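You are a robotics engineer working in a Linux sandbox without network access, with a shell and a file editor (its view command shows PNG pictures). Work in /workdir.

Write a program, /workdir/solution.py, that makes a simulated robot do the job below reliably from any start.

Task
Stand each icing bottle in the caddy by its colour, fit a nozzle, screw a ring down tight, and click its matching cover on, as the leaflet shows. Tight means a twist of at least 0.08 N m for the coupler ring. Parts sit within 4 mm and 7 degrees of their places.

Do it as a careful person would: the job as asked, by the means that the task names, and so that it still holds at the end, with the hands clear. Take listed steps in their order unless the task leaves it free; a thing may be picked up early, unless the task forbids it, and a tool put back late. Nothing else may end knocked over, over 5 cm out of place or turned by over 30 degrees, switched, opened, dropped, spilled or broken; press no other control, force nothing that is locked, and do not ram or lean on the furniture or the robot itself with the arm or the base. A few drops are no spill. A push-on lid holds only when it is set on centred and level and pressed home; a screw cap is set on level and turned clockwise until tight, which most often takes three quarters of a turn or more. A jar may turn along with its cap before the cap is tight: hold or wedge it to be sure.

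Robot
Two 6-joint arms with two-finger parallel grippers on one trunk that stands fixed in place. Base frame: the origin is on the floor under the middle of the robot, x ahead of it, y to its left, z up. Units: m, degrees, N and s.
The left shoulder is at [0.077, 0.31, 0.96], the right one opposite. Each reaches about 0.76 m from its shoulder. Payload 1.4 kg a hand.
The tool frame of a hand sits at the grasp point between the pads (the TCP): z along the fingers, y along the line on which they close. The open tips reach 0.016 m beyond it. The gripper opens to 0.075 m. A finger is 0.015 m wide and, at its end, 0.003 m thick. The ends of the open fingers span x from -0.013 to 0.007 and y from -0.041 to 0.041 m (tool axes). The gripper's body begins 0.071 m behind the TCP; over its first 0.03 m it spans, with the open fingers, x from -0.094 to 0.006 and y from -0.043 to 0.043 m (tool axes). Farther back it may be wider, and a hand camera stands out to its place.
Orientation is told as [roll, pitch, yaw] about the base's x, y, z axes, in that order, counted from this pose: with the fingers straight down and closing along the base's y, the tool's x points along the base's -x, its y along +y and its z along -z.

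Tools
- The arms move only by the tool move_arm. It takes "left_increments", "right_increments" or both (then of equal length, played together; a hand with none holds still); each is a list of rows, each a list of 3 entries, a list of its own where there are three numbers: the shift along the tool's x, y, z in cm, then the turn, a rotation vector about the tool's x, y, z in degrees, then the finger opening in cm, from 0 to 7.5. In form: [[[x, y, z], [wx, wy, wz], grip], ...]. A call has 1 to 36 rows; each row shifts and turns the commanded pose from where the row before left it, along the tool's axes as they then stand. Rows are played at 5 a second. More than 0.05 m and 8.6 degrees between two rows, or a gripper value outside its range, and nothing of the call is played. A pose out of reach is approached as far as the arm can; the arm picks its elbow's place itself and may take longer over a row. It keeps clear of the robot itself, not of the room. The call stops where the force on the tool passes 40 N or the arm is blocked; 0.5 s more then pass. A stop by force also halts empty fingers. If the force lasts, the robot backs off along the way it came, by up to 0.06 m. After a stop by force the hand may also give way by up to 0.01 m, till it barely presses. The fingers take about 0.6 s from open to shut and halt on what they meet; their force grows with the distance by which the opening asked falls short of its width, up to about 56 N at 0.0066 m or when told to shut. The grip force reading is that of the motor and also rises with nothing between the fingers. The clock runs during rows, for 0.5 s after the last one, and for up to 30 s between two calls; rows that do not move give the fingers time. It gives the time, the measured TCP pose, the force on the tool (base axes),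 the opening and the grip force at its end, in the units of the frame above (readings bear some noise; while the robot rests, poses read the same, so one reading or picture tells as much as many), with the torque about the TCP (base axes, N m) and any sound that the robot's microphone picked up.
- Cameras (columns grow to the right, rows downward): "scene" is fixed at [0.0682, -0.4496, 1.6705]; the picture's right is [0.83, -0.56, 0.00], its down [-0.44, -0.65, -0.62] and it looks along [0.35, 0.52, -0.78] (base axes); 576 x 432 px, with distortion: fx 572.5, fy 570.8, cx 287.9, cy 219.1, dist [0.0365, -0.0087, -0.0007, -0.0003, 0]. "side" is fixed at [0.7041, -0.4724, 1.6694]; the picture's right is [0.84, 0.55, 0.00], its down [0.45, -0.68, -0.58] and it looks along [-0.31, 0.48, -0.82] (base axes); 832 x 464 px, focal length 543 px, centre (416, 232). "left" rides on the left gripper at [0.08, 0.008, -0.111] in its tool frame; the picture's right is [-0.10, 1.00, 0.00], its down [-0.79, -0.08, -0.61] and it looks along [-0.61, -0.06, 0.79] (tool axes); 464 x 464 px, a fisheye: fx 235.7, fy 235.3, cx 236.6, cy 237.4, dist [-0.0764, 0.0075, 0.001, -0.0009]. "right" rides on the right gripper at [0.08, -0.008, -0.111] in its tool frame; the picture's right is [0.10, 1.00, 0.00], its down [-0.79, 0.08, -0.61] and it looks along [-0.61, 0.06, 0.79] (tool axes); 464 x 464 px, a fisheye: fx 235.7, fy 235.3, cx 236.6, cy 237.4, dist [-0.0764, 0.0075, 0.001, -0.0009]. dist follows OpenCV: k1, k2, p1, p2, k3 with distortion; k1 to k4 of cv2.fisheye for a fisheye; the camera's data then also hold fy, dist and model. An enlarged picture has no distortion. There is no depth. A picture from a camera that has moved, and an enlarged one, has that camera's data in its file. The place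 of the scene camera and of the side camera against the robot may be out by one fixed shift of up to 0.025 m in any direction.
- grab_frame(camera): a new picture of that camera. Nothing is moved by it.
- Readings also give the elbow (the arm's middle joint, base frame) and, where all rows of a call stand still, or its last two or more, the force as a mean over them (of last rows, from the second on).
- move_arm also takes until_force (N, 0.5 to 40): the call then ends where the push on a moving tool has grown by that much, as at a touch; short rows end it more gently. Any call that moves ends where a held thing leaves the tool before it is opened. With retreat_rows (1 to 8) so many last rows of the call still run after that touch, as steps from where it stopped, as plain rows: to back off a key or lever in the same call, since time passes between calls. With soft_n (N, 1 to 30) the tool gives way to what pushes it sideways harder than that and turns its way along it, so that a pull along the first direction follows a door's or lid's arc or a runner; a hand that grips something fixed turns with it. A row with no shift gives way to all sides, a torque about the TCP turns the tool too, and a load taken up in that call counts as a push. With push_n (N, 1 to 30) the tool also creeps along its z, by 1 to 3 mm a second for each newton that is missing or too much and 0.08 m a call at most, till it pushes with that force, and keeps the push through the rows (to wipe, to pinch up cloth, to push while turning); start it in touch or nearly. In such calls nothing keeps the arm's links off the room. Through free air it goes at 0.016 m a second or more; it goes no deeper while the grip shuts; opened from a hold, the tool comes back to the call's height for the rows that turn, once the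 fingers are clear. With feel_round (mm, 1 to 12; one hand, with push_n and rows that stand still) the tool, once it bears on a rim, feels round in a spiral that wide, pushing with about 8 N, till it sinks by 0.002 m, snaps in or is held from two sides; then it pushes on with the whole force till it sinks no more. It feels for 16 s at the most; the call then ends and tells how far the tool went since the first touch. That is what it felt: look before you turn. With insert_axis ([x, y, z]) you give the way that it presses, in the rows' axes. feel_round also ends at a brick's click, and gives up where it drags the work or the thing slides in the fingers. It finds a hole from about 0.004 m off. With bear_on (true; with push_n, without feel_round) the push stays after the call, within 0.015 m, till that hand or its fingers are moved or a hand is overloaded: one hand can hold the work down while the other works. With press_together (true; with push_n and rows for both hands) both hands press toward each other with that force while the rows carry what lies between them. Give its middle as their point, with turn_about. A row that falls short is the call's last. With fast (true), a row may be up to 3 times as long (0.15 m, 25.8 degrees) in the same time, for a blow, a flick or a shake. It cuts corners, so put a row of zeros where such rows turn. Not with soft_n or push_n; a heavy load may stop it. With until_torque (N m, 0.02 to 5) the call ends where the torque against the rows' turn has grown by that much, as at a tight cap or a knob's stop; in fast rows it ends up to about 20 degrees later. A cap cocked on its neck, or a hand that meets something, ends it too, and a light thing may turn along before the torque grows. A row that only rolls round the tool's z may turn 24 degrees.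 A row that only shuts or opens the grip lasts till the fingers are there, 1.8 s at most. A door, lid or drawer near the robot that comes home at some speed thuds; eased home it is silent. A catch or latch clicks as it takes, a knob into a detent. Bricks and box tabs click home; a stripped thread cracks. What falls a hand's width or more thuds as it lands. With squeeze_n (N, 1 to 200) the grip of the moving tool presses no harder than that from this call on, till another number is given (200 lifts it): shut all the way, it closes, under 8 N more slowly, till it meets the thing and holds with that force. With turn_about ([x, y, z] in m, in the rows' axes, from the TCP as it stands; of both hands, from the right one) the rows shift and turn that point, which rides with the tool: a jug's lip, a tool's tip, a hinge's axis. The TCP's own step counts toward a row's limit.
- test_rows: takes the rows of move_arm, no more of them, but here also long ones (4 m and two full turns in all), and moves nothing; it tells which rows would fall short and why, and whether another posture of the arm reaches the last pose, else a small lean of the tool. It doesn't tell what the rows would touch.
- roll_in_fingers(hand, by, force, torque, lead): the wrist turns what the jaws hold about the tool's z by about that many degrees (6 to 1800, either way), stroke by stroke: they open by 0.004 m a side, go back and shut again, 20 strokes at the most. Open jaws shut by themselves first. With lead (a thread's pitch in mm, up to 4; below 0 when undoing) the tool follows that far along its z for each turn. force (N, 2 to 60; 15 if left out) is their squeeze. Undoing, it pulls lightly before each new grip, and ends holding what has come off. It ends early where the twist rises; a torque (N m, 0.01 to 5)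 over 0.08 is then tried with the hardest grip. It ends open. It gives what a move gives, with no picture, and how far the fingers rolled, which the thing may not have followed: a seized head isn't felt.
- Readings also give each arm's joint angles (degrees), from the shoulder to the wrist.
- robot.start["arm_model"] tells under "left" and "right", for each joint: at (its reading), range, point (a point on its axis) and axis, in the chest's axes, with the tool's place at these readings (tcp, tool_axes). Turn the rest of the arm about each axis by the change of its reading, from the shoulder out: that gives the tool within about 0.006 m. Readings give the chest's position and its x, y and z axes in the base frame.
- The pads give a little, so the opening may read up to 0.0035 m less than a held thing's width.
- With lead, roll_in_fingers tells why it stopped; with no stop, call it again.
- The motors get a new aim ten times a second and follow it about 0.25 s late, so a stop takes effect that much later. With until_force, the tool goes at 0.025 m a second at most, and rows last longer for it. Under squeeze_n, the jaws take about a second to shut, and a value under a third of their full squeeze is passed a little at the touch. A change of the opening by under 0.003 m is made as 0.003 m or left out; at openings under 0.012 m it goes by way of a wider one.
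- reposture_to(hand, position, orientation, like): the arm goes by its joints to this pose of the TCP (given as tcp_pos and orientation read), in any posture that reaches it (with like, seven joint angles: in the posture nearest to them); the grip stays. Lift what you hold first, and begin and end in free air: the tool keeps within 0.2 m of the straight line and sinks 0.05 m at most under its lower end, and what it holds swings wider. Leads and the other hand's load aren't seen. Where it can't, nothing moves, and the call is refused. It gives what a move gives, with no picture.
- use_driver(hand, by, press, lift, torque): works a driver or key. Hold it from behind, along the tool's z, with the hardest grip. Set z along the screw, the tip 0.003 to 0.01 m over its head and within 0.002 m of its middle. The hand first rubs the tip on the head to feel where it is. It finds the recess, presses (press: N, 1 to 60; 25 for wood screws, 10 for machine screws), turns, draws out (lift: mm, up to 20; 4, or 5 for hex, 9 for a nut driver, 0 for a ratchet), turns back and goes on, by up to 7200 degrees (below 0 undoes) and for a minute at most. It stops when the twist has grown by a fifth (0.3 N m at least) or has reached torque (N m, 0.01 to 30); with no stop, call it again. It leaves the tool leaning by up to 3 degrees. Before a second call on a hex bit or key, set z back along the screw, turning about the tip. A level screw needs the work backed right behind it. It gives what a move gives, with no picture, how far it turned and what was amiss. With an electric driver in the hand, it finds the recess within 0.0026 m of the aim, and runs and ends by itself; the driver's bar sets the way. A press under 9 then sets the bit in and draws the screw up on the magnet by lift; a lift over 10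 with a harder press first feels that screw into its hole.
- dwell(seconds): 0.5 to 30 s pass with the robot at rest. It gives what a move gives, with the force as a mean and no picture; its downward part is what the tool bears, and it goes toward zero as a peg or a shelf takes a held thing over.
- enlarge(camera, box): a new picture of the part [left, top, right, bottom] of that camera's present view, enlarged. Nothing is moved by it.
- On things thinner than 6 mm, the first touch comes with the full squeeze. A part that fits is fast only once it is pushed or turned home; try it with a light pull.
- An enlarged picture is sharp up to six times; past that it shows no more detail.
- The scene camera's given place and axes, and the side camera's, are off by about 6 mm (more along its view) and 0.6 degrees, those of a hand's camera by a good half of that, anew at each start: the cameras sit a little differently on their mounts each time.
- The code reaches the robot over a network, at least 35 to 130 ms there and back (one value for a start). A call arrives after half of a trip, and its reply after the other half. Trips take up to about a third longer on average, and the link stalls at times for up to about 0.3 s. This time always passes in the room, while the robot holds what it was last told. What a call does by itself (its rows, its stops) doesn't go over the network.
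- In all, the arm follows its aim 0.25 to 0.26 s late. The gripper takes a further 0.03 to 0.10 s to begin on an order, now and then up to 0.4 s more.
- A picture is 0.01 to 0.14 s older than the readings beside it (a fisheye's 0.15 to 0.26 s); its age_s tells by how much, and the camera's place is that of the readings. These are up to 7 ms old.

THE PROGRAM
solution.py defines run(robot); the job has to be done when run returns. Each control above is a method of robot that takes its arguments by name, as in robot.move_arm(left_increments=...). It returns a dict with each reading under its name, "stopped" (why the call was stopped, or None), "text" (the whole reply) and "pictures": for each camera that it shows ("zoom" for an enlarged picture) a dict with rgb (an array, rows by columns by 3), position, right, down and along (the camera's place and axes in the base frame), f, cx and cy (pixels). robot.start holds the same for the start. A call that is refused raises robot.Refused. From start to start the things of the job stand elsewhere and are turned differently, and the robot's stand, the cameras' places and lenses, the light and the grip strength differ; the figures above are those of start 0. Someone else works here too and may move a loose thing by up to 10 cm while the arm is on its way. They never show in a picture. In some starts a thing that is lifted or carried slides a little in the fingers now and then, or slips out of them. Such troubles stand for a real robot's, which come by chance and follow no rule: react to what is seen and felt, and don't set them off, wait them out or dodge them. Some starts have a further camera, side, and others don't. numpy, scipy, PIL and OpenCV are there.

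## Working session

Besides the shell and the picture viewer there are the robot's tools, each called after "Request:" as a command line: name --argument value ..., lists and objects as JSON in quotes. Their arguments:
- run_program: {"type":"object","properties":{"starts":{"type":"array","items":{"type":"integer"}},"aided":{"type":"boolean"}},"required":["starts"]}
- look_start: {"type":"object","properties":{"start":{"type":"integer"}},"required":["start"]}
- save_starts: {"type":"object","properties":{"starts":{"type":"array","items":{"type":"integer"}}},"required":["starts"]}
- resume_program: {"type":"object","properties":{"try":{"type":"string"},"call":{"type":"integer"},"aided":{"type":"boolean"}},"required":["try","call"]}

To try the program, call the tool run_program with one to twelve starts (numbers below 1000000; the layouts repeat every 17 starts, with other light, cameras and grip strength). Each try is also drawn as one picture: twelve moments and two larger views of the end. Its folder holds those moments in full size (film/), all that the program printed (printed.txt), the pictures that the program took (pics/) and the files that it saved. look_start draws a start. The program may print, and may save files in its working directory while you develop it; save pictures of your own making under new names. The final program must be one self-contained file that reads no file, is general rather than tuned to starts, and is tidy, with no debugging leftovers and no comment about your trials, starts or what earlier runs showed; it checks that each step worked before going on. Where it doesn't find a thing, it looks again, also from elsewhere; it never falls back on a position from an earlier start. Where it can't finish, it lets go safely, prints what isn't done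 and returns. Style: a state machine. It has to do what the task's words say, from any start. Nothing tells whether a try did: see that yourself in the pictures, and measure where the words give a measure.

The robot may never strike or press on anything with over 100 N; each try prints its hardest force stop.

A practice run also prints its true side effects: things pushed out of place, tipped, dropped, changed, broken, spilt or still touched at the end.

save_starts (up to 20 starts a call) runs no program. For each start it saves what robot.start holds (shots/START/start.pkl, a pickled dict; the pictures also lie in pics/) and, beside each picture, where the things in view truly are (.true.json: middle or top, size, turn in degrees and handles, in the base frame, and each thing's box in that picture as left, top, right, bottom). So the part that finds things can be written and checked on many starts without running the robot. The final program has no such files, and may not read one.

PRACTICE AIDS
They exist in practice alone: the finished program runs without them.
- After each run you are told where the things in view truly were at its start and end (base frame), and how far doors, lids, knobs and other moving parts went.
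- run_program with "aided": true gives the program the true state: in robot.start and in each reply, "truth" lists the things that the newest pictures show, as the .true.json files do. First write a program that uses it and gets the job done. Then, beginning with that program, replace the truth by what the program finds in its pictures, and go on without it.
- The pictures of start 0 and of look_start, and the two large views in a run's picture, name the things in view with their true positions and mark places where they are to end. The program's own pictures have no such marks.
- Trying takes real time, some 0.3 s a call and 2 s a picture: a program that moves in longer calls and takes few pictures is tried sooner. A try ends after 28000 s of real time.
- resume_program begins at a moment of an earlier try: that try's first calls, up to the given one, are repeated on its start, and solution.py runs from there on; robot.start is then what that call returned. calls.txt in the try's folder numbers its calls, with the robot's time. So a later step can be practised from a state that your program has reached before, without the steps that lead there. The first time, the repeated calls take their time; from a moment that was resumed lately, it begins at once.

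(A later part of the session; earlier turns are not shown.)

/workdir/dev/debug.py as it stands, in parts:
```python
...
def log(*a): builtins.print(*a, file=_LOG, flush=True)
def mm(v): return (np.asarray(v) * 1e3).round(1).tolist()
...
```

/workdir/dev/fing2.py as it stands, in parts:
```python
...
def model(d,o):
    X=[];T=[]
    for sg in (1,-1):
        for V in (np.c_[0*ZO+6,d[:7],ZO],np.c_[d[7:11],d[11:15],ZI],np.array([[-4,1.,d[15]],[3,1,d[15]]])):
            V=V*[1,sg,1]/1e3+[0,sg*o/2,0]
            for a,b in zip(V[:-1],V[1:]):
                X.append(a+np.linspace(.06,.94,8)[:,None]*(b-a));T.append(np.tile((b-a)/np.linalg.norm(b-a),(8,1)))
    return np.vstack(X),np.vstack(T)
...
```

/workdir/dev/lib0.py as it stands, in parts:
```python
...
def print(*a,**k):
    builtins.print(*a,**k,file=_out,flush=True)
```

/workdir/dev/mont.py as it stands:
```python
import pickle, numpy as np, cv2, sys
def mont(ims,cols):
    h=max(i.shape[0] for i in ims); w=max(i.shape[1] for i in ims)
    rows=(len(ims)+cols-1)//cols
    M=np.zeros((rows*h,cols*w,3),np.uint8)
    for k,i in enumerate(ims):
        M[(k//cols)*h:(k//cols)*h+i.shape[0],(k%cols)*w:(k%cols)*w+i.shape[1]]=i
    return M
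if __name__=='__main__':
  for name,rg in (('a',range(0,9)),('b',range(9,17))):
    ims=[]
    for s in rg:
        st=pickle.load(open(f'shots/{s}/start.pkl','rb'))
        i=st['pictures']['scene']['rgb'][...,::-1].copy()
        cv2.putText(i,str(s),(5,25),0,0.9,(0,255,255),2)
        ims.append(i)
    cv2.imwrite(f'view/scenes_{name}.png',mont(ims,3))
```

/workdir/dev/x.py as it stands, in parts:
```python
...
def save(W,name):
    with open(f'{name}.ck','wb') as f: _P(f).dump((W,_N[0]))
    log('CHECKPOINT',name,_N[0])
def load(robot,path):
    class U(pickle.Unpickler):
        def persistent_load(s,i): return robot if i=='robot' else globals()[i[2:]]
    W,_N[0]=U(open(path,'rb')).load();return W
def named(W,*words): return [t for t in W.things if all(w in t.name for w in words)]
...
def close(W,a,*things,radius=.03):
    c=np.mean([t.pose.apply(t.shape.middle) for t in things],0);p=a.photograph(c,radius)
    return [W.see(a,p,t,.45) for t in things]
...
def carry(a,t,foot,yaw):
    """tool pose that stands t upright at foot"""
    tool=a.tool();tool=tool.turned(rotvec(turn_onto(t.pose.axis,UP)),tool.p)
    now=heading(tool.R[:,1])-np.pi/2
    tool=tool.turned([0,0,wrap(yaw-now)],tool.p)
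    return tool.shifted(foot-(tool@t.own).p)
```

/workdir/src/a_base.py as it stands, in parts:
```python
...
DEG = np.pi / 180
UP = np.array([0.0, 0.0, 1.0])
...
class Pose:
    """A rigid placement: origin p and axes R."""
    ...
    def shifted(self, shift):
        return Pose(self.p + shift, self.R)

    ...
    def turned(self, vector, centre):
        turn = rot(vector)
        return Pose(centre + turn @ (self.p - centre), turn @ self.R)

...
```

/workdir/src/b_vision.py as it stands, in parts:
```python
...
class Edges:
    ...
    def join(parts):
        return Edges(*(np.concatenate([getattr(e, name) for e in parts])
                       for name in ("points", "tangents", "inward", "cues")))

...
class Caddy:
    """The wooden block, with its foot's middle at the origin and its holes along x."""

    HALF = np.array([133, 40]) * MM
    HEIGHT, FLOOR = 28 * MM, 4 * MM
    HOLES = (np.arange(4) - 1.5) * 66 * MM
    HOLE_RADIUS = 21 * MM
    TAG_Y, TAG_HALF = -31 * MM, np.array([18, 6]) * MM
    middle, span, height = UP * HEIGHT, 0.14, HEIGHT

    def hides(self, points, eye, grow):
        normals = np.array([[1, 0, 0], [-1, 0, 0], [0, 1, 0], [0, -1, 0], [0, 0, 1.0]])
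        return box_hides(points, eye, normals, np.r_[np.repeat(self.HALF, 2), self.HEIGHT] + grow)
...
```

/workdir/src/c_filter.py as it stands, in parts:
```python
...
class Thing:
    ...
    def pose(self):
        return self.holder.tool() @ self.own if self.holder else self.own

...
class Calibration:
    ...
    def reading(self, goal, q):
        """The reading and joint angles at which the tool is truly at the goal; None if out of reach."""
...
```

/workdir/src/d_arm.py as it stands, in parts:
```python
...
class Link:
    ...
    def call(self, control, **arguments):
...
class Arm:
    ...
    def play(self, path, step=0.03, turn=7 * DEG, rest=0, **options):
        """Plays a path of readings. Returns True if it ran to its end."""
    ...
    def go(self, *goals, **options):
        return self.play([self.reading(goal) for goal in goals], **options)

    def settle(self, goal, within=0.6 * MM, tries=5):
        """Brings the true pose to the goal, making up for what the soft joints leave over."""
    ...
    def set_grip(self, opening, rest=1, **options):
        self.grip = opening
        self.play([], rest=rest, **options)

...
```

```bash
cd /workdir; cat src/c_filter.py src/d_arm.py src/e_world.py
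```

```text
# ---------------------------------------------------------------- what is known of the arms and things

class Belief:
    """One Kalman filter over the arms' errors and the poses of the things."""

    def __init__(self):
        self.x, self.P = np.zeros(0), np.zeros((0, 0))

    def add(self, sigmas):
        n = len(self.x)
        self.x = np.r_[self.x, np.zeros(len(sigmas))]
        self.P = np.pad(self.P, (0, len(sigmas)))
        where = slice(n, len(self.x))
        self.P[where, where] = np.diag(np.square(sigmas))
        return where

    def reset(self, where, sigmas):
        self.x[where] = 0
        self.P[where, :] = self.P[:, where] = 0
        self.P[where, where] = np.diag(np.square(sigmas))

    def loosen(self, where, sigmas, keep=1.0):
        self.x[where] *= keep
        self.P[where, :] *= keep
        self.P[:, where] *= keep
        self.P[where, where] += np.diag(np.square(sigmas))

    def blank(self):
        return np.zeros((6, len(self.x)))

    def update(self, H, fit, floor):
        gain = self.P @ H.T @ np.linalg.inv(np.eye(6) + fit.info @ (H @ self.P @ H.T + floor))
        self.x += gain @ fit.evidence
        self.P -= gain @ fit.info @ H @ self.P
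        self.P = (self.P + self.P.T) / 2


def sigmas(across, up, lean, spin):
    """Standard deviations of a twist, from mm and degrees."""
    return np.array([across * MM, across * MM, up * MM, lean * DEG, lean * DEG, spin * DEG])


class Thing:
    """A thing with an estimated pose: in the base frame, or in the tool frame of the arm that holds it."""

    def __init__(self, belief, name, shape, pose, doubt, colour=None):
        self.belief, self.name, self.shape, self.colour = belief, name, shape, colour
        self.where = belief.add(doubt)
        self.anchor, self.holder = pose, None

    def put(self, pose, doubt, holder=None):
        self.holder = holder
        self.anchor = holder.tool().inverse() @ pose if holder else pose
        self.belief.reset(self.where, doubt)

    def loosen(self, doubt):
        self.belief.loosen(self.where, doubt)

    @property
    def own(self):
        return self.anchor.nudged(self.belief.x[self.where])

    @property
    def pose(self):
        return self.holder.tool() @ self.own if self.holder else self.own

    def sensitivity(self, point):
        """How the state moves the thing, as a twist about that point."""
        H = self.holder.sensitivity(point) if self.holder else self.belief.blank()
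        H[:, self.where] = twist_map(self.pose.p, point, self.holder.tool().R if self.holder else np.eye(3))
        return H


class Calibration:
    """Where one arm's tool and camera truly are, for given readings."""

    STRAY = sigmas(0.6, 0.6, 0.25, 0.25)

    def __init__(self, belief, chain, mount):
        self.belief, self.chain, self.mount = belief, chain, mount
        self.stand = belief.add(sigmas(6, 6, 1.0, 1.0))
        self.offsets = belief.add(np.array([1.0, 1.0, 1.0, 2.5, 2.0, 2.0]) * DEG)
        self.sag = belief.add(np.array([0.001, 0.1, 0.15, 1.0, 1.0, 0.001]) * DEG)
        self.seat = belief.add(sigmas(2.8, 2.8, 0.35, 0.35))
        self.stray = belief.add(self.STRAY)

    def moved(self, change):
        """What the model does not explain is forgotten as the posture changes."""
        keep = np.exp(-np.linalg.norm(change) / 0.8 - 0.01)
        self.belief.loosen(self.stray, self.STRAY * np.sqrt(1 - keep**2), keep)

    def true(self, read, q):
        x, chain = self.belief.x, self.chain
        bent = chain.forward(q + x[self.offsets] + x[self.sag] * chain.weight_torque(q))[0]
        tool = bent @ chain.forward(q)[0].inverse() @ read
        return tool.turned(x[self.stand][3:], chain.base).shifted(x[self.stand][:3]).nudged(x[self.stray])

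    def reading(self, goal, q):
        """The reading and joint angles at which the tool is truly at the goal; None if out of reach."""
        read = goal
        for _ in range(4):
            found = self.chain.solve(read, q)
            if found is None:
                found = self.chain.solve(read.shifted(0.02 * unit(self.chain.base - read.p)), q)
                if found is None:
                    return read, None
            q = found
            read = read @ self.true(read, q).inverse() @ goal
        return read, self.chain.solve(read, q)

    def camera(self, tool):
        return tool @ self.mount.nudged(self.belief.x[self.seat])

    def sensitivity(self, tool, q, point):
        H = self.belief.blank()
        _, points, axes = self.chain.forward(q)
        J = np.vstack([np.cross(axes, point - points).T, axes.T])
        H[:, self.stand] = twist_map(self.chain.base, point)
        H[:, self.offsets] = J
        H[:, self.sag] = J * self.chain.weight_torque(q)
        H[:, self.stray] = twist_map(tool.p, point)
        return H


# ---------------------------------------------------------------- one arm

class Trouble(Exception):
    """A step did not work; the state machine decides what to do about it."""


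class Link:
    """The robot and its latest readings."""

    def __init__(self, robot):
        self.robot, self.state = robot, robot.start
        self.arms = []

    def call(self, control, **arguments):
        reply = getattr(self.robot, control)(**arguments)
        if "clock" in reply and "left_tcp_pos" in reply:
            self.state = reply
            for arm in self.arms:
                arm.refresh()
        return reply


class Arm:
    """Moves one hand to true poses and looks through its camera."""

    def __init__(self, link, belief, side):
        self.link, self.belief, self.side = link, belief, side
        start = link.state
        self.chain = Chain(start["arm_model"][side], np.array(start["chest position"]))
        self.lens = Picture(start["pictures"][side])
        self.q = self.joints()
        self.command = self.read
        self.grip = min(self.opening, 0.075)
        self.model = Calibration(belief, self.chain, self.read.inverse() @ self.lens.given)
        link.arms.append(self)

    def value(self, name):
        return np.array(self.link.state[f"{self.side}_{name}"], float)

    def joints(self):
        return self.value("joint angles")[Chain.JOINTS] * DEG

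    @property
    def read(self):
        turn = Rotation.from_euler("xyz", self.value("orientation"), degrees=True).as_matrix()
        return Pose(self.value("tcp_pos"), turn @ FINGERS_DOWN)

    @property
    def opening(self):
        return float(self.value("opening"))

    def refresh(self):
        q = self.joints()
        self.model.moved(q - self.q)
        self.q = q

    def tool(self):
        return self.model.true(self.read, self.q)

    def camera(self):
        return self.model.camera(self.tool())

    def sensitivity(self, point):
        return self.model.sensitivity(self.tool(), self.q, point)

    def camera_sensitivity(self, point):
        H = self.sensitivity(point)
        H[:, self.model.seat] = twist_map(self.camera().p, point, self.tool().R)
        return H

    def rows(self, path, step, turn):
        """Rows that take the commanded pose along a path of readings."""
        rows, here = [], self.command
        for goal in path:
            twist = here.twist_to(goal)
            count = int(max(np.linalg.norm(twist[:3]) / step, np.linalg.norm(twist[3:]) / turn)) + 1
            for _ in range(count):
                rows.append([(here.R.T @ twist[:3] / count * 100).tolist(),
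                             (here.R.T @ twist[3:] / count / DEG).tolist(), self.grip * 100])
                here = here.nudged(twist / count)
        return rows

    def play(self, path, step=0.03, turn=7 * DEG, rest=0, **options):
        """Plays a path of readings. Returns True if it ran to its end."""
        rows = self.rows(path, step, turn) + [[[0, 0, 0], [0, 0, 0], self.grip * 100]] * rest
        for first in range(0, len(rows), 36):
            reply = self.link.call("move_arm", **{f"{self.side}_increments": rows[first:first + 36]}, **options)
            if reply["stopped"] or "out of reach" in reply["text"]:
                self.command = self.read
                return False
        self.command = path[-1] if path else self.command
        return True

    def reading(self, goal):
        read, q = self.model.reading(goal, self.q)
        if self.chain.margin(q) < 0:
            raise Trouble(f"a pose is out of the {self.side} arm's reach")
        return read

    def go(self, *goals, **options):
        return self.play([self.reading(goal) for goal in goals], **options)

    def settle(self, goal, within=0.6 * MM, tries=5):
        """Brings the true pose to the goal, making up for what the soft joints leave over."""
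        for _ in range(tries):
            miss = self.tool().twist_to(goal)
            if np.linalg.norm(miss[:3]) < within and np.linalg.norm(miss[3:]) < 0.8 * DEG:
                return True
            self.play([self.command.nudged(0.7 * miss)])
        return False

    def set_grip(self, opening, rest=1, **options):
        self.grip = opening
        self.play([], rest=rest, **options)

    def photograph(self, point=None, radius=None):
        """A whole picture, or an enlarged one of a ball round that point."""
        if point is None:
            return Picture(self.link.call("grab_frame", camera=self.side)["pictures"][self.side])
        local = self.camera().local(point)
        half = np.clip(radius / np.linalg.norm(local) * self.lens.focal[0], 36, 120)
        middle = np.clip(self.lens.project(local), half, self.lens.size - half)
        box = [int(v) for v in np.r_[middle - half, middle + half]]
        return Picture(self.link.call("enlarge", camera=self.side, box=box)["pictures"]["zoom"])


# ---------------------------------------------------------------- the things on the table

class World:
    """The things, kept up to date from the hand cameras."""

    def __init__(self, robot):
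        self.link, self.belief = Link(robot), Belief()
        self.left, self.right = (Arm(self.link, self.belief, side) for side in ("left", "right"))
        self.things = []

    def add(self, name, shape, pose, doubt, colour=None):
        self.things.append(Thing(self.belief, name, shape, pose, doubt, colour))
        return self.things[-1]

    def view(self, arm, picture, skip=None):
        blockers = [(Fingers(arm.opening), arm.tool())]
        blockers += [(t.shape, t.pose) for t in self.things if t is not skip]
        return View(picture, arm.camera(), blockers)

    def measure(self, arm, view, shape, pose, H, least):
        """Fits one shape and, if the picture bears it out, learns from it."""
        centre = pose.apply(shape.middle)
        H = H - arm.camera_sensitivity(centre)
        sight = centre - view.camera.p
        pixel = view.pixel_size(centre)
        floor = np.diag(np.r_[[(0.04 * MM + 0.15 * pixel) ** 2] * 3, [(0.1 * DEG + 0.2 * pixel / shape.span) ** 2] * 3])
        floor[:3, :3] += np.outer(sight, sight) * (0.002 + 0.2 * pixel / shape.span) ** 2
        fit = view.fit(shape, pose, H @ self.belief.P @ H.T + floor)
        if fit is None or fit.quality < least:
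            return fit, False
        self.belief.update(H, fit, floor)
        return fit, True

    def see(self, arm, picture, thing, least=0.6):
        pose = thing.pose
        H = thing.sensitivity(pose.apply(thing.shape.middle))
        fit, good = self.measure(arm, self.view(arm, picture, thing), thing.shape, pose, H, least)
        return fit if good else None

    def see_fingers(self, arm, picture):
        tool = arm.tool()
        view = View(picture, arm.camera())
        fit, good = self.measure(arm, view, Fingers(arm.opening), tool, arm.sensitivity(tool.p), 0.6)
        return fit if good else None
```

```bash
cd /workdir; cat dev/debug.py dev/x.py dev/p1.py dev/build.py dev/l.sh dev/m.py; ls runs/008_start1 runs/008_start1/dbg; cat runs/008_start1/calls.txt | tail -30
```

```text
# ---- development hooks
import builtins, pickle, time, os
np.set_printoptions(precision=4, suppress=True, linewidth=200)
_LOG = open(os.environ.get('LOGTO', 'log.txt'), 'a')
_N = [0]
def log(*a): builtins.print(*a, file=_LOG, flush=True)
def mm(v): return (np.asarray(v) * 1e3).round(1).tolist()
def dg(v): return (np.asarray(v) / DEG).round(1).tolist()
_call = Link.call
def _logged(self, control, **k):
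    r = _call(self, control, **k); _N[0] += 1
    if control in ('grab_frame', 'enlarge'):
        self.last_pic = _N[0]; return r
    for a in self.arms:
        if a.side + '_increments' in k or k.get('hand') == a.side:
            t = a.tool(); extra = [l for l in r['text'].split('\n') if not l.startswith(('left_', 'right_', 'clock', 'chest', 'left joints', 'right joints'))]
            log(f"#{_N[0]} t{r['clock']} {a.side[0]} n{len(k.get(a.side + '_increments', []))}", {x: y for x, y in k.items() if 'increments' not in x} or '', mm(t.p), 'F', r[a.side + '_force'], 'T', r[a.side + '_wrist_torque'], 'o', round(a.opening * 1e3, 1), r[a.side + '_gripper_force'], r['stopped'] or '', extra or '')
    return r
Link.call = _logged
_measure = World.measure
def _name(shape): return next((n for n, v in globals().items() if v is shape and n.isupper()), type(shape).__name__)
def _measured(self, arm, view, shape, pose, H, least):
    fit, good = _measure(self, arm, view, shape, pose, H, least)
    pic = view.picture
    if not hasattr(pic, 'draw'): pic.draw = (255 * (pic.rgb[..., ::-1] / 255.) ** .7).astype(np.uint8).copy(); pic.n = _N[0]
    if fit is not None:
        log(f"   see#{pic.n} {_name(shape)} q{fit.quality:.2f} sh{fit.share:.2f} n{fit.count} d", mm(fit.twist[:3]), dg(fit.twist[3:]), 'at', mm(fit.pose.p), 'lean', dg(angle_between(fit.pose.axis, UP)), '' if good else 'REJECT')
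        for u in view.outline(shape, fit.pose, 5)[1]:
            x, y = np.round(u).astype(int); pic.draw[y, x] = (0, 255, 0) if good else (0, 0, 255)
    else: log(f"   see#{pic.n} {_name(shape)} hidden")
    os.makedirs('dbg', exist_ok=True); cv2.imwrite(f'dbg/{pic.n:04d}.jpg', pic.draw, [1, 92])
    return fit, good
World.measure = _measured

SH={'caddy':CADDY,'bottle':BOTTLE,'nozzle':NOZZLE,'ring':RING,'cover':COVER}
PINCH=np.array([-1,0,12])*MM
def seed(robot):
    W=World(robot)
    for t in robot.start['truth']:
        k=t['name'].split()[-1];W.add(t['name'],SH[k],Pose(np.r_[t['centre'][:2],t['foot_top_z'][0]],rot([0,0,t['yaw']*DEG])),sigmas(.4,.1,.05,.5 if k=='caddy' else .01))
    return W
class _P(pickle.Pickler):
    def persistent_id(s,o):
        if isinstance(o,type) and globals().get(o.__name__) is o: return 'g:'+o.__name__
        if isinstance(o,(Lathe,Caddy)): return 'g:'+_name(o)
        if type(o).__name__=='Robot': return 'robot'
def save(W,name):
    with open(f'{name}.ck','wb') as f: _P(f).dump((W,_N[0]))
    log('CHECKPOINT',name,_N[0])
def load(robot,path):
    class U(pickle.Unpickler):
        def persistent_load(s,i): return robot if i=='robot' else globals()[i[2:]]
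    W,_N[0]=U(open(path,'rb')).load();return W
def named(W,*words): return [t for t in W.things if all(w in t.name for w in words)]
def hand(point,yaw,tilt):
    R=attitude(yaw,tilt);return Pose(point-R@PINCH,R)
def wide(W,a):
    p=a.photograph()
    if not any(t.holder is a for t in W.things): W.see_fingers(a,p)
    for t in W.things:
        if t.shape is not NOZZLE and np.linalg.norm(t.pose.p-a.camera().p)<.3: W.see(a,p,t)
def close(W,a,*things,radius=.03):
    c=np.mean([t.pose.apply(t.shape.middle) for t in things],0);p=a.photograph(c,radius)
    return [W.see(a,p,t,.45) for t in things]
def truth(W,a,*words,near=None):
    r=W.link.call('grab_frame',camera=a.side)
    for t in r.get('truth',[]):
        if any(w in t['name'] for w in words) and (near is None or np.linalg.norm(np.array(t['centre'][:2])-near[:2])<.03): log('   TRUTH',t)
def pick(W,a,t,h,yaw,tilt,opening,squeeze,lift):
    a.grip=opening
    g=lambda dz:hand(t.pose.p+UP*(h+dz),yaw,tilt)
    top=t.shape.height-h+.02
    a.go(g(top+.04));a.go(g(top),rest=1);close(W,a,t,radius=t.shape.span+.015);a.settle(g(top))
    a.go(g(.004),step=.012);a.settle(g(0));close(W,a,t,radius=t.shape.span+.01);a.settle(g(0))
    a.set_grip(0,rest=4,squeeze_n=squeeze)
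    t.put(t.pose,sigmas(1.5,1.5,2,2),a)
    a.go(a.tool().shifted(UP*lift),step=.012,rest=1);close(W,a,t,radius=t.shape.span+.01)
    log('held',mm(t.own.p),dg(rotvec(t.own.R)))
def carry(a,t,foot,yaw):
    """tool pose that stands t upright at foot"""
    tool=a.tool();tool=tool.turned(rotvec(turn_onto(t.pose.axis,UP)),tool.p)
    now=heading(tool.R[:,1])-np.pi/2
    tool=tool.turned([0,0,wrap(yaw-now)],tool.p)
    return tool.shifted(foot-(tool@t.own).p)
def run(robot):
    W=seed(robot);L,R=W.left,W.right;cad=named(W,'caddy')[0]
    L.go(hand([.30,.15,.93],-20*DEG,15*DEG),rest=1);wide(W,L)
    R.go(hand([.33,-.17,.88],10*DEG,15*DEG),rest=1);wide(W,R)
    R.go(hand([.40,-.13,.85],60*DEG,10*DEG),rest=1);wide(W,R)
    R.go(hand([.36,-.20,.85],-30*DEG,25*DEG),rest=1);wide(W,R)
    L.go(hand([.42,.10,.86],-60*DEG,10*DEG),rest=1);wide(W,L)
    L.go(hand([.43,.07,.85],10*DEG,25*DEG),rest=1);wide(W,L)
    L.go(hand([.40,.15,.90],0*DEG,15*DEG))
    b=named(W,'blue','bottle')[0]
    pick(W,L,b,.040,15*DEG,15*DEG,.06,15,.10)
    hole=lambda:cad.pose.apply([CADDY.HOLES[3],0,CADDY.FLOOR])
    y=-30*DEG
    L.go(carry(L,b,hole()+UP*.10,y));L.go(carry(L,b,hole()+UP*.05,y),rest=1);wide(W,L);close(W,L,b,radius=.06)
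    L.settle(carry(L,b,hole()+UP*.03,y));wide(W,L)
    L.go(carry(L,b,hole()+UP*.003,y),step=.006);L.go(carry(L,b,hole()-UP*.004,y),step=.002,rest=2)
    truth(W,L,'blue','caddy')
    L.set_grip(.06,rest=3);b.put(Pose(hole()),sigmas(2,2,1,.01))
    L.go(L.tool().shifted(UP*.07),step=.015,rest=1);close(W,L,b,radius=.06);truth(W,L,'blue','caddy')
    L.go(hand([.30,.25,.93],-20*DEG,15*DEG))
    save(W,'bottle')
    n=named(W,'piping')[2];y=35*DEG
    pick(W,R,n,.009,20*DEG,15*DEG,.04,8,.10)
    save(W,'nozzle_held')
    top=lambda dz:b.pose.apply(UP*(.081+dz))
    R.go(carry(R,n,top(.035),y),rest=1);wide(W,R);close(W,R,n,b,radius=.05)
    R.settle(carry(R,n,top(.02),y));close(W,R,n,b,radius=.04);R.settle(carry(R,n,top(.018),y))
    R.go(carry(R,n,top(.003),y),step=.003,rest=1);close(W,R,n,radius=.03)
    R.go(carry(R,n,top(-.003),y),step=.002,rest=2);close(W,R,n,radius=.03);truth(W,R,'blue','piping',near=top(0))
    R.set_grip(.04,rest=3);n.put(Pose(top(0)),sigmas(2,2,2,.01))
    R.go(R.tool().shifted(UP*.05),step=.015,rest=1);close(W,R,n,b,radius=.05);truth(W,R,'blue','piping',near=top(0))
    save(W,'nozzle')
    r=named(W,'ring')[2]
    R.go(hand([.36,-.15,.88],20*DEG,15*DEG))
    pick(W,R,r,.009,20*DEG,15*DEG,.045,15,.13)
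    R.go(carry(R,r,top(.04),y),rest=1);wide(W,R);close(W,R,r,n,radius=.04);R.settle(carry(R,r,top(.036),y))
    save(W,'ring_held')
#!/usr/bin/env python3
# build.py [extra files...]: src/*.py + extras -> solution.py
import glob,sys,os
os.chdir('/workdir')
s=''.join(open(f).read() for f in sorted(glob.glob('src/*.py'))+sys.argv[1:])
compile(s,'solution.py','exec');open('solution.py','w').write(s);print(len(s.splitlines()),'lines')
#!/bin/bash
d=$(ls -d /workdir/runs/* | tail -1); echo $d; cat $d/log.txt | sed "s/, /,/g; s/'//g" | cut -c1-${W:-230}
#!/usr/bin/env python3
# m.py cols scale files...  -> view/m.png
import sys,cv2,os
sys.path.insert(0,os.path.dirname(__file__))
from mont import mont
cols=int(sys.argv[1]);sc=float(sys.argv[2]);ims=[]
for f in sys.argv[3:]:
    i=cv2.imread(f)
    if sc!=1: i=cv2.resize(i,None,fx=sc,fy=sc,interpolation=cv2.INTER_AREA if sc<1 else cv2.INTER_CUBIC)
    if os.environ.get('G'): i=(255*(i/255.)**float(os.environ['G'])).astype('uint8')
    cv2.putText(i,os.path.basename(f)[:-4],(3,14),0,0.5,(0,255,255),1);ims.append(i)
cv2.imwrite('/workdir/view/m.png',mont(ims,cols))
runs/008_start1:
bottle.ck
calls.txt
dbg
film
film.png
log.txt
nozzle.ck
nozzle_held.ck
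pics
printed.txt
ring_held.ck
solution.py

runs/008_start1/dbg:
0002.jpg
0004.jpg
0006.jpg
0008.jpg
0010.jpg
0012.jpg
0016.jpg
0028.jpg
0036.jpg
0039.jpg
0040.jpg
0044.jpg
0050.jpg
0055.jpg
0066.jpg
0072.jpg
0074.jpg
0075.jpg
0081.jpg
0088.jpg
0090.jpg
0094.jpg
0099.jpg
0104.jpg
0107.jpg
0109.jpg
0110.jpg
83 90.8 s move_arm
84 91.6 s move_arm
85 92.4 s move_arm
86 93.2 s move_arm
87 95.1 s move_arm
88 95.2 s enlarge
89 96.9 s move_arm
90 97.0 s enlarge
91 97.2 s grab_frame
92 99.0 s move_arm
93 100.7 s move_arm
94 100.8 s enlarge
95 101.2 s grab_frame
96 103.0 s move_arm
97 104.2 s move_arm
98 105.5 s move_arm
99 105.6 s enlarge
100 106.7 s move_arm
101 107.7 s move_arm
102 108.5 s move_arm
103 109.3 s move_arm
104 109.5 s enlarge
105 112.0 s move_arm
106 115.0 s move_arm
107 115.2 s enlarge
108 117.4 s move_arm
109 117.5 s grab_frame
110 117.8 s enlarge
111 118.7 s move_arm
112 119.5 s move_arm
```

```bash
cd /workdir; G=0.8 dev/m.py 3 0.55 runs/008_start1/dbg/{0055,0075,0081,0094,0099,0110}.jpg; python3 -c "
import cv2;print(cv2.imread('runs/008_start1/dbg/0055.jpg').shape)"; dev/l.sh | tail -22
```

```text
(464, 464, 3)
#101 t107.7 r n2  [354.5,-173.8,770.3] F [1.9,0.2,1.6] T [-0.05,0.06,0.02] o 44.8 0.1  
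#102 t108.5 r n1  [355.1,-173.6,765.3] F [-0.9,0.1,2.7] T [-0.04,0.07,0.01] o 44.8 0.1  
#103 t109.3 r n1  [354.9,-173.8,764.5] F [0.7,-0.4,2.4] T [-0.01,0.08,-0.01] o 44.8 0.1  
   see#104 RING q0.61 sh1.00 n429 d [-0.1,-0.2,0.2] [0.3,0.1,0.0] at [359.0,-172.4,744.2] lean 0.3 
#105 t112.0 r n4 {squeeze_n: 15} [354.8,-173.7,764.2] F [-0.4,-0.4,2.8] T [0.0,0.02,-0.03] o 28.5 9.8  
#106 t115.0 r n12  [354.4,-172.5,891.7] F [0.1,-0.2,-2.4] T [0.06,-0.06,0.01] o 28.5 10.1  
   see#107 RING q0.52 sh0.78 n336 d [-0.1,0.2,-0.1] [-0.3,-0.4,-0.0] at [358.7,-170.9,871.5] lean 0.4 
held [0.9,0.2,20.7] [150.2,-83.4,-19.5]
#108 t117.4 r n7  [414.8,-15.1,889.0] F [-5.6,-5.5,-0.4] T [0.01,-0.07,-0.03] o 28.5 10.7  
   see#109 BOTTLE q0.93 sh0.51 n45 d [0.9,-0.7,-0.5] [-0.2,-0.2,-0.0] at [419.0,-11.8,749.1] lean 0.2 
   see#109 RING hidden
   see#109 COVER hidden
   see#109 RING hidden
   see#109 COVER hidden
   see#109 RING q0.68 sh0.73 n80 d [-0.1,-0.2,0.1] [-0.0,0.2,0.0] at [417.8,-12.0,869.1] lean 0.3 
   see#109 COVER hidden
   see#109 RING q0.91 sh0.75 n47 d [1.0,-1.0,-3.0] [-0.1,0.1,-0.0] at [410.0,-184.1,741.0] lean 0.1 
   see#110 RING q0.55 sh0.78 n315 d [-0.4,-0.3,0.5] [0.0,-0.2,-0.0] at [417.5,-12.2,869.8] lean 0.5 
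   see#110 NOZZLE q0.46 sh0.50 n103 d [-1.1,-0.5,1.3] [0.1,-0.1,0.0] at [417.8,-11.2,836.2] lean 4.0 
#111 t118.7 r n1  [415.1,-12.9,887.9] F [-6.3,-4.6,-0.6] T [0.02,-0.06,0.0] o 28.5 9.8  
#112 t119.5 r n1  [414.5,-13.9,886.9] F [0.3,0.6,0.9] T [0.0,-0.01,0.0] o 28.5 9.9  
CHECKPOINT ring_held 112
```

View /workdir/view/m.png

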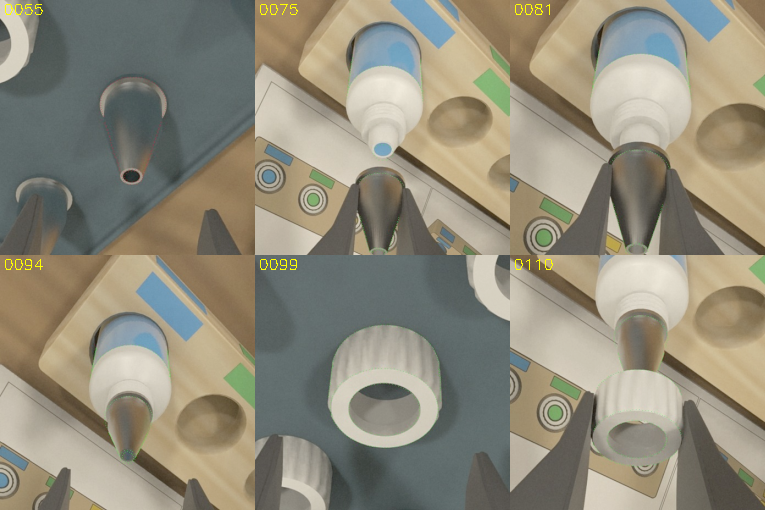

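```bash
cd /workdir; sed -i 's/HEIGHT, FLOOR = 28 \* MM, 4 \* MM/HEIGHT, FLOOR = 28 * MM, 8 * MM/' src/b_vision.py
cat > dev/p2.py <<'E'
def tr(W,a,b):
    r=W.link.call('grab_frame',camera='scene')
    for t in r.get('truth',[]):
        if np.linalg.norm(np.array(t['centre'][:2])-b[:2])<.025 or 'caddy' in t['name']: log('   T',t['name'][:14],t['centre'],'yaw',t.get('yaw'),'tilt',t.get('tilt'),t['foot_top_z'],{k:v for k,v in t.items() if k not in('name','centre','yaw','tilt','foot_top_z','size','box','boxes')} or '')
def run(robot):
    W=load(robot,'/workdir/runs/008_start1/ring_held.ck');L,R=W.left,W.right
    r=named(W,'ring')[2];b=named(W,'blue','bottle')[0];y=35*DEG
    c=np.array([.418,-.011,0])
    at=lambda z,y=y:carry(R,r,c+UP*z,y)
    R.go(at(.845),step=.005);R.settle(at(.843));close(W,R,r,radius=.04)
    for z in (.836,.832,.829,.826,.823,.820):
        R.go(at(z),step=.003,rest=2);log('   foot',mm(r.pose.p))
    tr(W,R,c);close(W,R,r,radius=.04)
    save(W,'ring_on')
    for k in range(3):
        tool=R.command
        ax=R.model.reading(Pose(r.pose.p,R.tool().R),R.q)[0].p
        R.play([tool.turned([0,0,-a*DEG],ax) for a in range(8,65,8)],rest=2);log('   foot',mm(r.pose.p));tr(W,R,c)
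        R.set_grip(.04,rest=2);tr(W,R,c)
        R.play([tool.turned([0,0,-a*DEG],ax) for a in range(56,-1,-8)],rest=1)
        R.set_grip(0,rest=4,squeeze_n=15)
    close(W,R,r,radius=.04)
E
dev/build.py dev/debug.py dev/x.py dev/p2.py
```

```text
900 lines
```

Request:
resume_program --try "008_start1" --call 112 --aided true

```text
start 1: the program ran to its end; ended at 171 s after 34 calls; force stops 0; side effects: ib ring is still touched; picture: runs/009_start1/film.png
truly, at the start (base frame, m): bottle caddy middle [0.421, 0.087, 0.754], turned -91.0 degrees; pink icing bottle middle [0.246, 0.415, 0.787], turned 135.0 degrees; piping nozzle middle [0.27, -0.102, 0.76], turned -102.0 degrees; yellow icing bottle middle [0.312, 0.24, 0.787], turned 68.0 degrees; piping nozzle middle [0.32, -0.113, 0.76], turned -102.0 degrees; green icing bottle middle [0.209, 0.348, 0.787], turned 68.0 degrees; piping nozzle middle [0.37, -0.123, 0.76], turned -102.0 degrees; blue icing bottle middle [0.379, 0.396, 0.787], turned -51.0 degrees; piping nozzle middle [0.42, -0.134, 0.76], turned -102.0 degrees; coupler ring middle [0.26, -0.151, 0.752], turned -102.0 degrees; pink nozzle cover middle [0.349, -0.221, 0.754], turned -102.0 degrees; coupler ring middle [0.309, -0.161, 0.752], turned -102.0 degrees; yellow nozzle cover middle [0.249, -0.199, 0.754], turned -102.0 degrees; coupler ring middle [0.359, -0.172, 0.752], turned -102.0 degrees; green nozzle cover middle [0.398, -0.232, 0.754], turned -102.0 degrees; coupler ring middle [0.409, -0.183, 0.752], turned -102.0 degrees
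truly, at the end (base frame, m): bottle caddy middle [0.421, 0.088, 0.754], turned -91.0 degrees; pink icing bottle middle [0.246, 0.415, 0.787], turned 135.0 degrees; piping nozzle middle [0.27, -0.102, 0.76], turned -102.0 degrees; yellow icing bottle middle [0.312, 0.24, 0.787], turned 68.0 degrees; piping nozzle middle [0.32, -0.113, 0.76], turned -102.0 degrees; green icing bottle middle [0.209, 0.348, 0.787], turned 68.0 degrees; piping nozzle middle [0.419, -0.011, 0.848], turned 143.0 degrees; blue icing bottle middle [0.419, -0.011, 0.795], turned 134.0 degrees; piping nozzle middle [0.42, -0.134, 0.76], turned -102.0 degrees; coupler ring middle [0.26, -0.151, 0.752], turned -102.0 degrees; pink nozzle cover middle [0.349, -0.221, 0.754], turned -102.0 degrees; coupler ring middle [0.309, -0.161, 0.752], turned -102.0 degrees; yellow nozzle cover middle [0.249, -0.199, 0.754], turned -102.0 degrees; coupler ring middle [0.419, -0.011, 0.836], turned 81.0 degrees; green nozzle cover middle [0.398, -0.232, 0.754], turned -102.0 degrees; coupler ring middle [0.409, -0.183, 0.752], turned -102.0 degrees
```

```bash
cd /workdir; dev/l.sh
```

```text
/workdir/runs/009_start1
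#113 t121.2 r n5  [412.3,-13.9,866.9] F [-0.1,-0.1,1.7] T [-0.03,0.06,0.03] o 28.5 9.8  
#114 t122.0 r n1  [414.1,-14.6,863.3] F [-6.3,-5.1,-0.1] T [-0.01,0.03,-0.02] o 28.5 9.9  
#115 t122.8 r n1  [415.1,-14.5,861.8] F [3.5,3.1,0.4] T [-0.05,0.03,-0.05] o 28.5 10.4  
#116 t123.6 r n1  [416.5,-12.5,863.5] F [-7.2,-5.4,-0.8] T [0.09,-0.02,0.06] o 28.5 9.8  
#117 t124.5 r n1  [415.4,-13.3,862.9] F [3.8,3.2,0.9] T [0.0,-0.02,-0.01] o 28.5 9.0  
#118 t125.3 r n1  [415.3,-13.4,862.7] F [2.4,3.8,0.4] T [-0.01,-0.05,0.03] o 28.5 9.2  
   see#119 RING q0.59 sh0.70 n268 d [-0.3,-0.2,0.4] [-0.0,-0.1,-0.0] at [418.4,-11.1,843.1] lean 0.2 
#120 t127.2 r n5  [413.4,-14.1,857.6] F [0.1,-0.8,1.1] T [-0.04,0.04,0.06] o 28.5 9.6  
   foot [416.7,-11.6,837.7]
#121 t128.6 r n4  [413.9,-14.7,852.7] F [1.7,0.8,2.1] T [-0.07,0.05,0.02] o 28.5 9.8  
   foot [417.3,-12.2,832.8]
#122 t129.8 r n3  [414.7,-14.1,849.7] F [-3.6,-3.0,0.5] T [-0.02,0.01,0.05] o 28.5 10.2  
   foot [418.0,-11.6,829.8]
#123 t131.0 r n3  [415.2,-13.3,849.1] F [3.3,2.2,2.9] T [-0.02,0.03,-0.02] o 28.5 9.9  
   foot [418.6,-10.7,829.1]
#124 t132.3 r n3  [415.7,-12.6,846.0] F [3.0,2.4,4.3] T [-0.02,0.01,0.02] o 28.5 10.1  
   foot [419.2,-10.0,826.1]
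#125 t133.5 r n3  [415.3,-12.5,845.3] F [4.5,3.2,10.3] T [0.04,0.06,0.03] o 28.5 9.9  
   foot [418.8,-9.9,825.4]
   T bottle caddy [0.421,0.087,0.754] yaw -91.0 tilt 0 [0.74,0.768] 
   T piping nozzle [0.419,-0.011,0.848] yaw -88.0 tilt 0 [0.832,0.864] 
   T blue icing bot [0.418,-0.011,0.795] yaw -97.0 tilt 0 [0.748,0.842] 
   T coupler ring [0.418,-0.01,0.836] yaw -87.0 tilt 0 [0.828,0.844] 
   see#127 RING q0.33 sh0.44 n167 d [0.3,0.3,-0.3] [-0.1,0.0,-0.0] at [419.1,-9.6,825.1] lean 0.7 REJECT
CHECKPOINT ring_on 127
#128 t138.1 r n18  [414.6,-8.6,844.1] F [-2.7,-3.3,6.3] T [-0.01,-0.02,0.03] o 28.9 10.8  
   foot [418.7,-9.9,824.2]
   T bottle caddy [0.421,0.088,0.754] yaw -91.0 tilt 0 [0.74,0.768] 
   T piping nozzle [0.419,-0.01,0.848] yaw -90.0 tilt 0 [0.832,0.864] 
   T blue icing bot [0.418,-0.01,0.795] yaw -99.0 tilt 0 [0.748,0.842] 
   T coupler ring [0.418,-0.01,0.836] yaw -151.0 tilt 0 [0.828,0.844] 
#130 t139.5 r n2  [412.8,-9.0,840.1] F [-3.6,-3.2,-0.1] T [-0.04,-0.04,0.07] o 39.6 0.1  
   T bottle caddy [0.421,0.088,0.754] yaw -91.0 tilt 0 [0.74,0.768] 
   T piping nozzle [0.419,-0.01,0.848] yaw -90.0 tilt 0 [0.832,0.864] 
   T blue icing bot [0.419,-0.01,0.795] yaw -99.0 tilt 0 [0.748,0.842] 
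   T coupler ring [0.419,-0.01,0.836] yaw -151.0 tilt 0 [0.828,0.844] 
#132 t143.8 r n17  [414.0,-13.4,841.1] F [-5.0,-4.1,0.0] T [0.0,-0.07,-0.04] o 39.6 0.0  
#133 t146.0 r n4 {squeeze_n: 15} [413.4,-14.2,840.2] F [-4.2,-4.1,-0.7] T [0.02,-0.05,-0.03] o 28.5 16.1  
#134 t150.3 r n18  [412.9,-11.2,840.9] F [-5.5,-3.7,-1.8] T [0.03,-0.02,0.01] o 28.5 15.8  
   foot [416.6,-12.6,820.9]
   T bottle caddy [0.421,0.088,0.754] yaw -91.0 tilt 0 [0.74,0.768] 
   T piping nozzle [0.418,-0.014,0.85] yaw -154.0 tilt 2 [0.834,0.866] 
   T blue icing bot [0.418,-0.012,0.797] yaw -162.0 tilt 2 [0.749,0.845] 
   T coupler ring [0.418,-0.013,0.838] yaw 145.0 tilt 2 [0.829,0.847] 
#136 t152.0 r n2  [412.8,-11.2,841.0] F [0.0,-0.2,-0.7] T [-0.01,-0.03,0.0] o 40.3 0.0  
   T bottle caddy [0.421,0.088,0.754] yaw -91.0 tilt 0 [0.74,0.768] 
   T piping nozzle [0.419,-0.01,0.848] yaw -159.0 tilt 0 [0.832,0.864] 
   T blue icing bot [0.418,-0.01,0.795] yaw -163.0 tilt 0 [0.748,0.842] 
   T coupler ring [0.418,-0.01,0.836] yaw 145.0 tilt 0 [0.828,0.844] 
#138 t156.2 r n17  [414.4,-14.9,838.6] F [-0.8,-0.3,-1.6] T [-0.05,0.02,-0.05] o 40.3 0.0  
#139 t158.6 r n4 {squeeze_n: 15} [414.5,-14.9,839.7] F [-3.7,-2.5,-0.5] T [-0.03,-0.05,0.0] o 28.1 15.1  
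#140 t162.8 r n18  [413.7,-10.6,840.6] F [-5.6,-4.8,-0.9] T [0.03,-0.01,0.05] o 28.1 14.6  
   foot [417.3,-12.0,820.6]
   T bottle caddy [0.421,0.088,0.754] yaw -91.0 tilt 0 [0.74,0.768] 
   T piping nozzle [0.419,-0.014,0.85] yaw 137.0 tilt 2 [0.833,0.866] 
   T blue icing bot [0.419,-0.012,0.797] yaw 134.0 tilt 2 [0.749,0.845] 
   T coupler ring [0.419,-0.013,0.838] yaw 81.0 tilt 2 [0.829,0.847] 
#142 t164.4 r n2  [413.8,-10.9,840.6] F [-0.7,-0.1,-0.2] T [-0.05,0.01,-0.01] o 40.3 0.0  
   T bottle caddy [0.421,0.088,0.754] yaw -91.0 tilt 0 [0.74,0.768] 
   T piping nozzle [0.419,-0.011,0.848] yaw 143.0 tilt 0 [0.832,0.864] 
   T blue icing bot [0.419,-0.011,0.795] yaw 134.0 tilt 0 [0.748,0.842] 
   T coupler ring [0.419,-0.011,0.836] yaw 81.0 tilt 0 [0.828,0.844] 
#144 t168.5 r n17  [413.9,-16.2,838.6] F [-1.5,-0.7,-0.9] T [-0.04,-0.02,-0.03] o 40.3 0.1  
#145 t170.9 r n4 {squeeze_n: 15} [414.6,-14.5,839.9] F [-0.9,-0.7,-0.1] T [0.02,-0.01,-0.02] o 27.8 15.4  
   see#146 RING q0.09 sh0.48 n183 d [-0.0,-0.1,0.1] [0.0,0.0,0.0] at [418.0,-12.2,820.0] lean 0.4 REJECT
```

```bash
cd /workdir
cat >> dev/x.py <<'E'
def tr(W,b,cam='scene'):
    r=W.link.call('grab_frame',camera=cam);o={}
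    for t in r.get('truth',[]):
        if np.linalg.norm(np.array(t['centre'][:2])-b[:2])<.025 or 'caddy' in t['name']: o[t['name'].split()[-1]]=t
    s=' | '.join(f"{k} {[round(v*1e3) for v in t['centre'][:2]]} z{round(t['foot_top_z'][0]*1e3)} y{t['yaw']:.0f} t{t['tilt']}" for k,t in o.items())
    rel=(o['bottle']['yaw']-o['ring']['yaw'])%360 if 'ring' in o and 'bottle' in o else None
    log('   T',s,'REL',rel)
E
cat > dev/p2.py <<'E'
def run(robot):
    W=load(robot,'/workdir/runs/009_start1/ring_on.ck');L,R=W.left,W.right
    r=named(W,'ring')[2];c=np.array([.418,-.011,0])
    t0=R.tool().shifted(UP*.002);ax=r.pose.p
    R.go(t0,rest=1)
    for k,F in enumerate([8]*8+[14,14,20,20,28,28]):
        down=(-R.tool().R.T@UP).tolist()
        R.play([],rest=5,push_n=F,insert_axis=down,bear_on=True)
        c0=R.command;a0=R.model.reading(Pose(ax,R.tool().R),R.q)[0].p
        R.play([c0.turned([0,0,-a*DEG],a0) for a in range(6,73,6)],rest=1,push_n=F,insert_axis=down);tr(W,c)
        R.command=R.read
        R.set_grip(.04,rest=2)
        R.go(*[t0.turned([0,0,-a*DEG],ax) for a in range(66,-1,-6)],rest=1)
        R.settle(t0,tries=2)
        R.set_grip(0,rest=3,squeeze_n=max(20,F*1.5))
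E
dev/build.py dev/debug.py dev/x.py dev/p2.py
```

```text
900 lines
```

Request:
resume_program --try "009_start1" --call 127 --aided true

```text
start 1: the program ran to its end; ended at 323 s after 113 calls; force stops 0; side effects: ib ring is still touched; picture: runs/010_start1/film.png
truly, at the start (base frame, m): bottle caddy middle [0.421, 0.087, 0.754], turned -91.0 degrees; pink icing bottle middle [0.246, 0.415, 0.787], turned 135.0 degrees; piping nozzle middle [0.27, -0.102, 0.76], turned -102.0 degrees; yellow icing bottle middle [0.312, 0.24, 0.787], turned 68.0 degrees; piping nozzle middle [0.32, -0.113, 0.76], turned -102.0 degrees; green icing bottle middle [0.209, 0.348, 0.787], turned 68.0 degrees; piping nozzle middle [0.37, -0.123, 0.76], turned -102.0 degrees; blue icing bottle middle [0.379, 0.396, 0.787], turned -51.0 degrees; piping nozzle middle [0.42, -0.134, 0.76], turned -102.0 degrees; coupler ring middle [0.26, -0.151, 0.752], turned -102.0 degrees; pink nozzle cover middle [0.349, -0.221, 0.754], turned -102.0 degrees; coupler ring middle [0.309, -0.161, 0.752], turned -102.0 degrees; yellow nozzle cover middle [0.249, -0.199, 0.754], turned -102.0 degrees; coupler ring middle [0.359, -0.172, 0.752], turned -102.0 degrees; green nozzle cover middle [0.398, -0.232, 0.754], turned -102.0 degrees; coupler ring middle [0.409, -0.183, 0.752], turned -102.0 degrees
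truly, at the end (base frame, m): bottle caddy middle [0.421, 0.088, 0.754], turned -91.0 degrees; pink icing bottle middle [0.246, 0.415, 0.787], turned 135.0 degrees; piping nozzle middle [0.27, -0.102, 0.76], turned -102.0 degrees; yellow icing bottle middle [0.312, 0.24, 0.787], turned 68.0 degrees; piping nozzle middle [0.32, -0.113, 0.76], turned -102.0 degrees; green icing bottle middle [0.209, 0.348, 0.787], turned 68.0 degrees; piping nozzle middle [0.419, -0.007, 0.85], turned -158.0 degrees; blue icing bottle middle [0.42, -0.009, 0.797], turned -163.0 degrees; piping nozzle middle [0.42, -0.134, 0.76], turned -102.0 degrees; coupler ring middle [0.26, -0.151, 0.752], turned -102.0 degrees; pink nozzle cover middle [0.349, -0.221, 0.754], turned -102.0 degrees; coupler ring middle [0.309, -0.161, 0.752], turned -102.0 degrees; yellow nozzle cover middle [0.249, -0.199, 0.754], turned -102.0 degrees; coupler ring middle [0.419, -0.008, 0.833], turned 26.0 degrees; green nozzle cover middle [0.398, -0.232, 0.754], turned -102.0 degrees; coupler ring middle [0.409, -0.183, 0.752], turned -102.0 degrees
```

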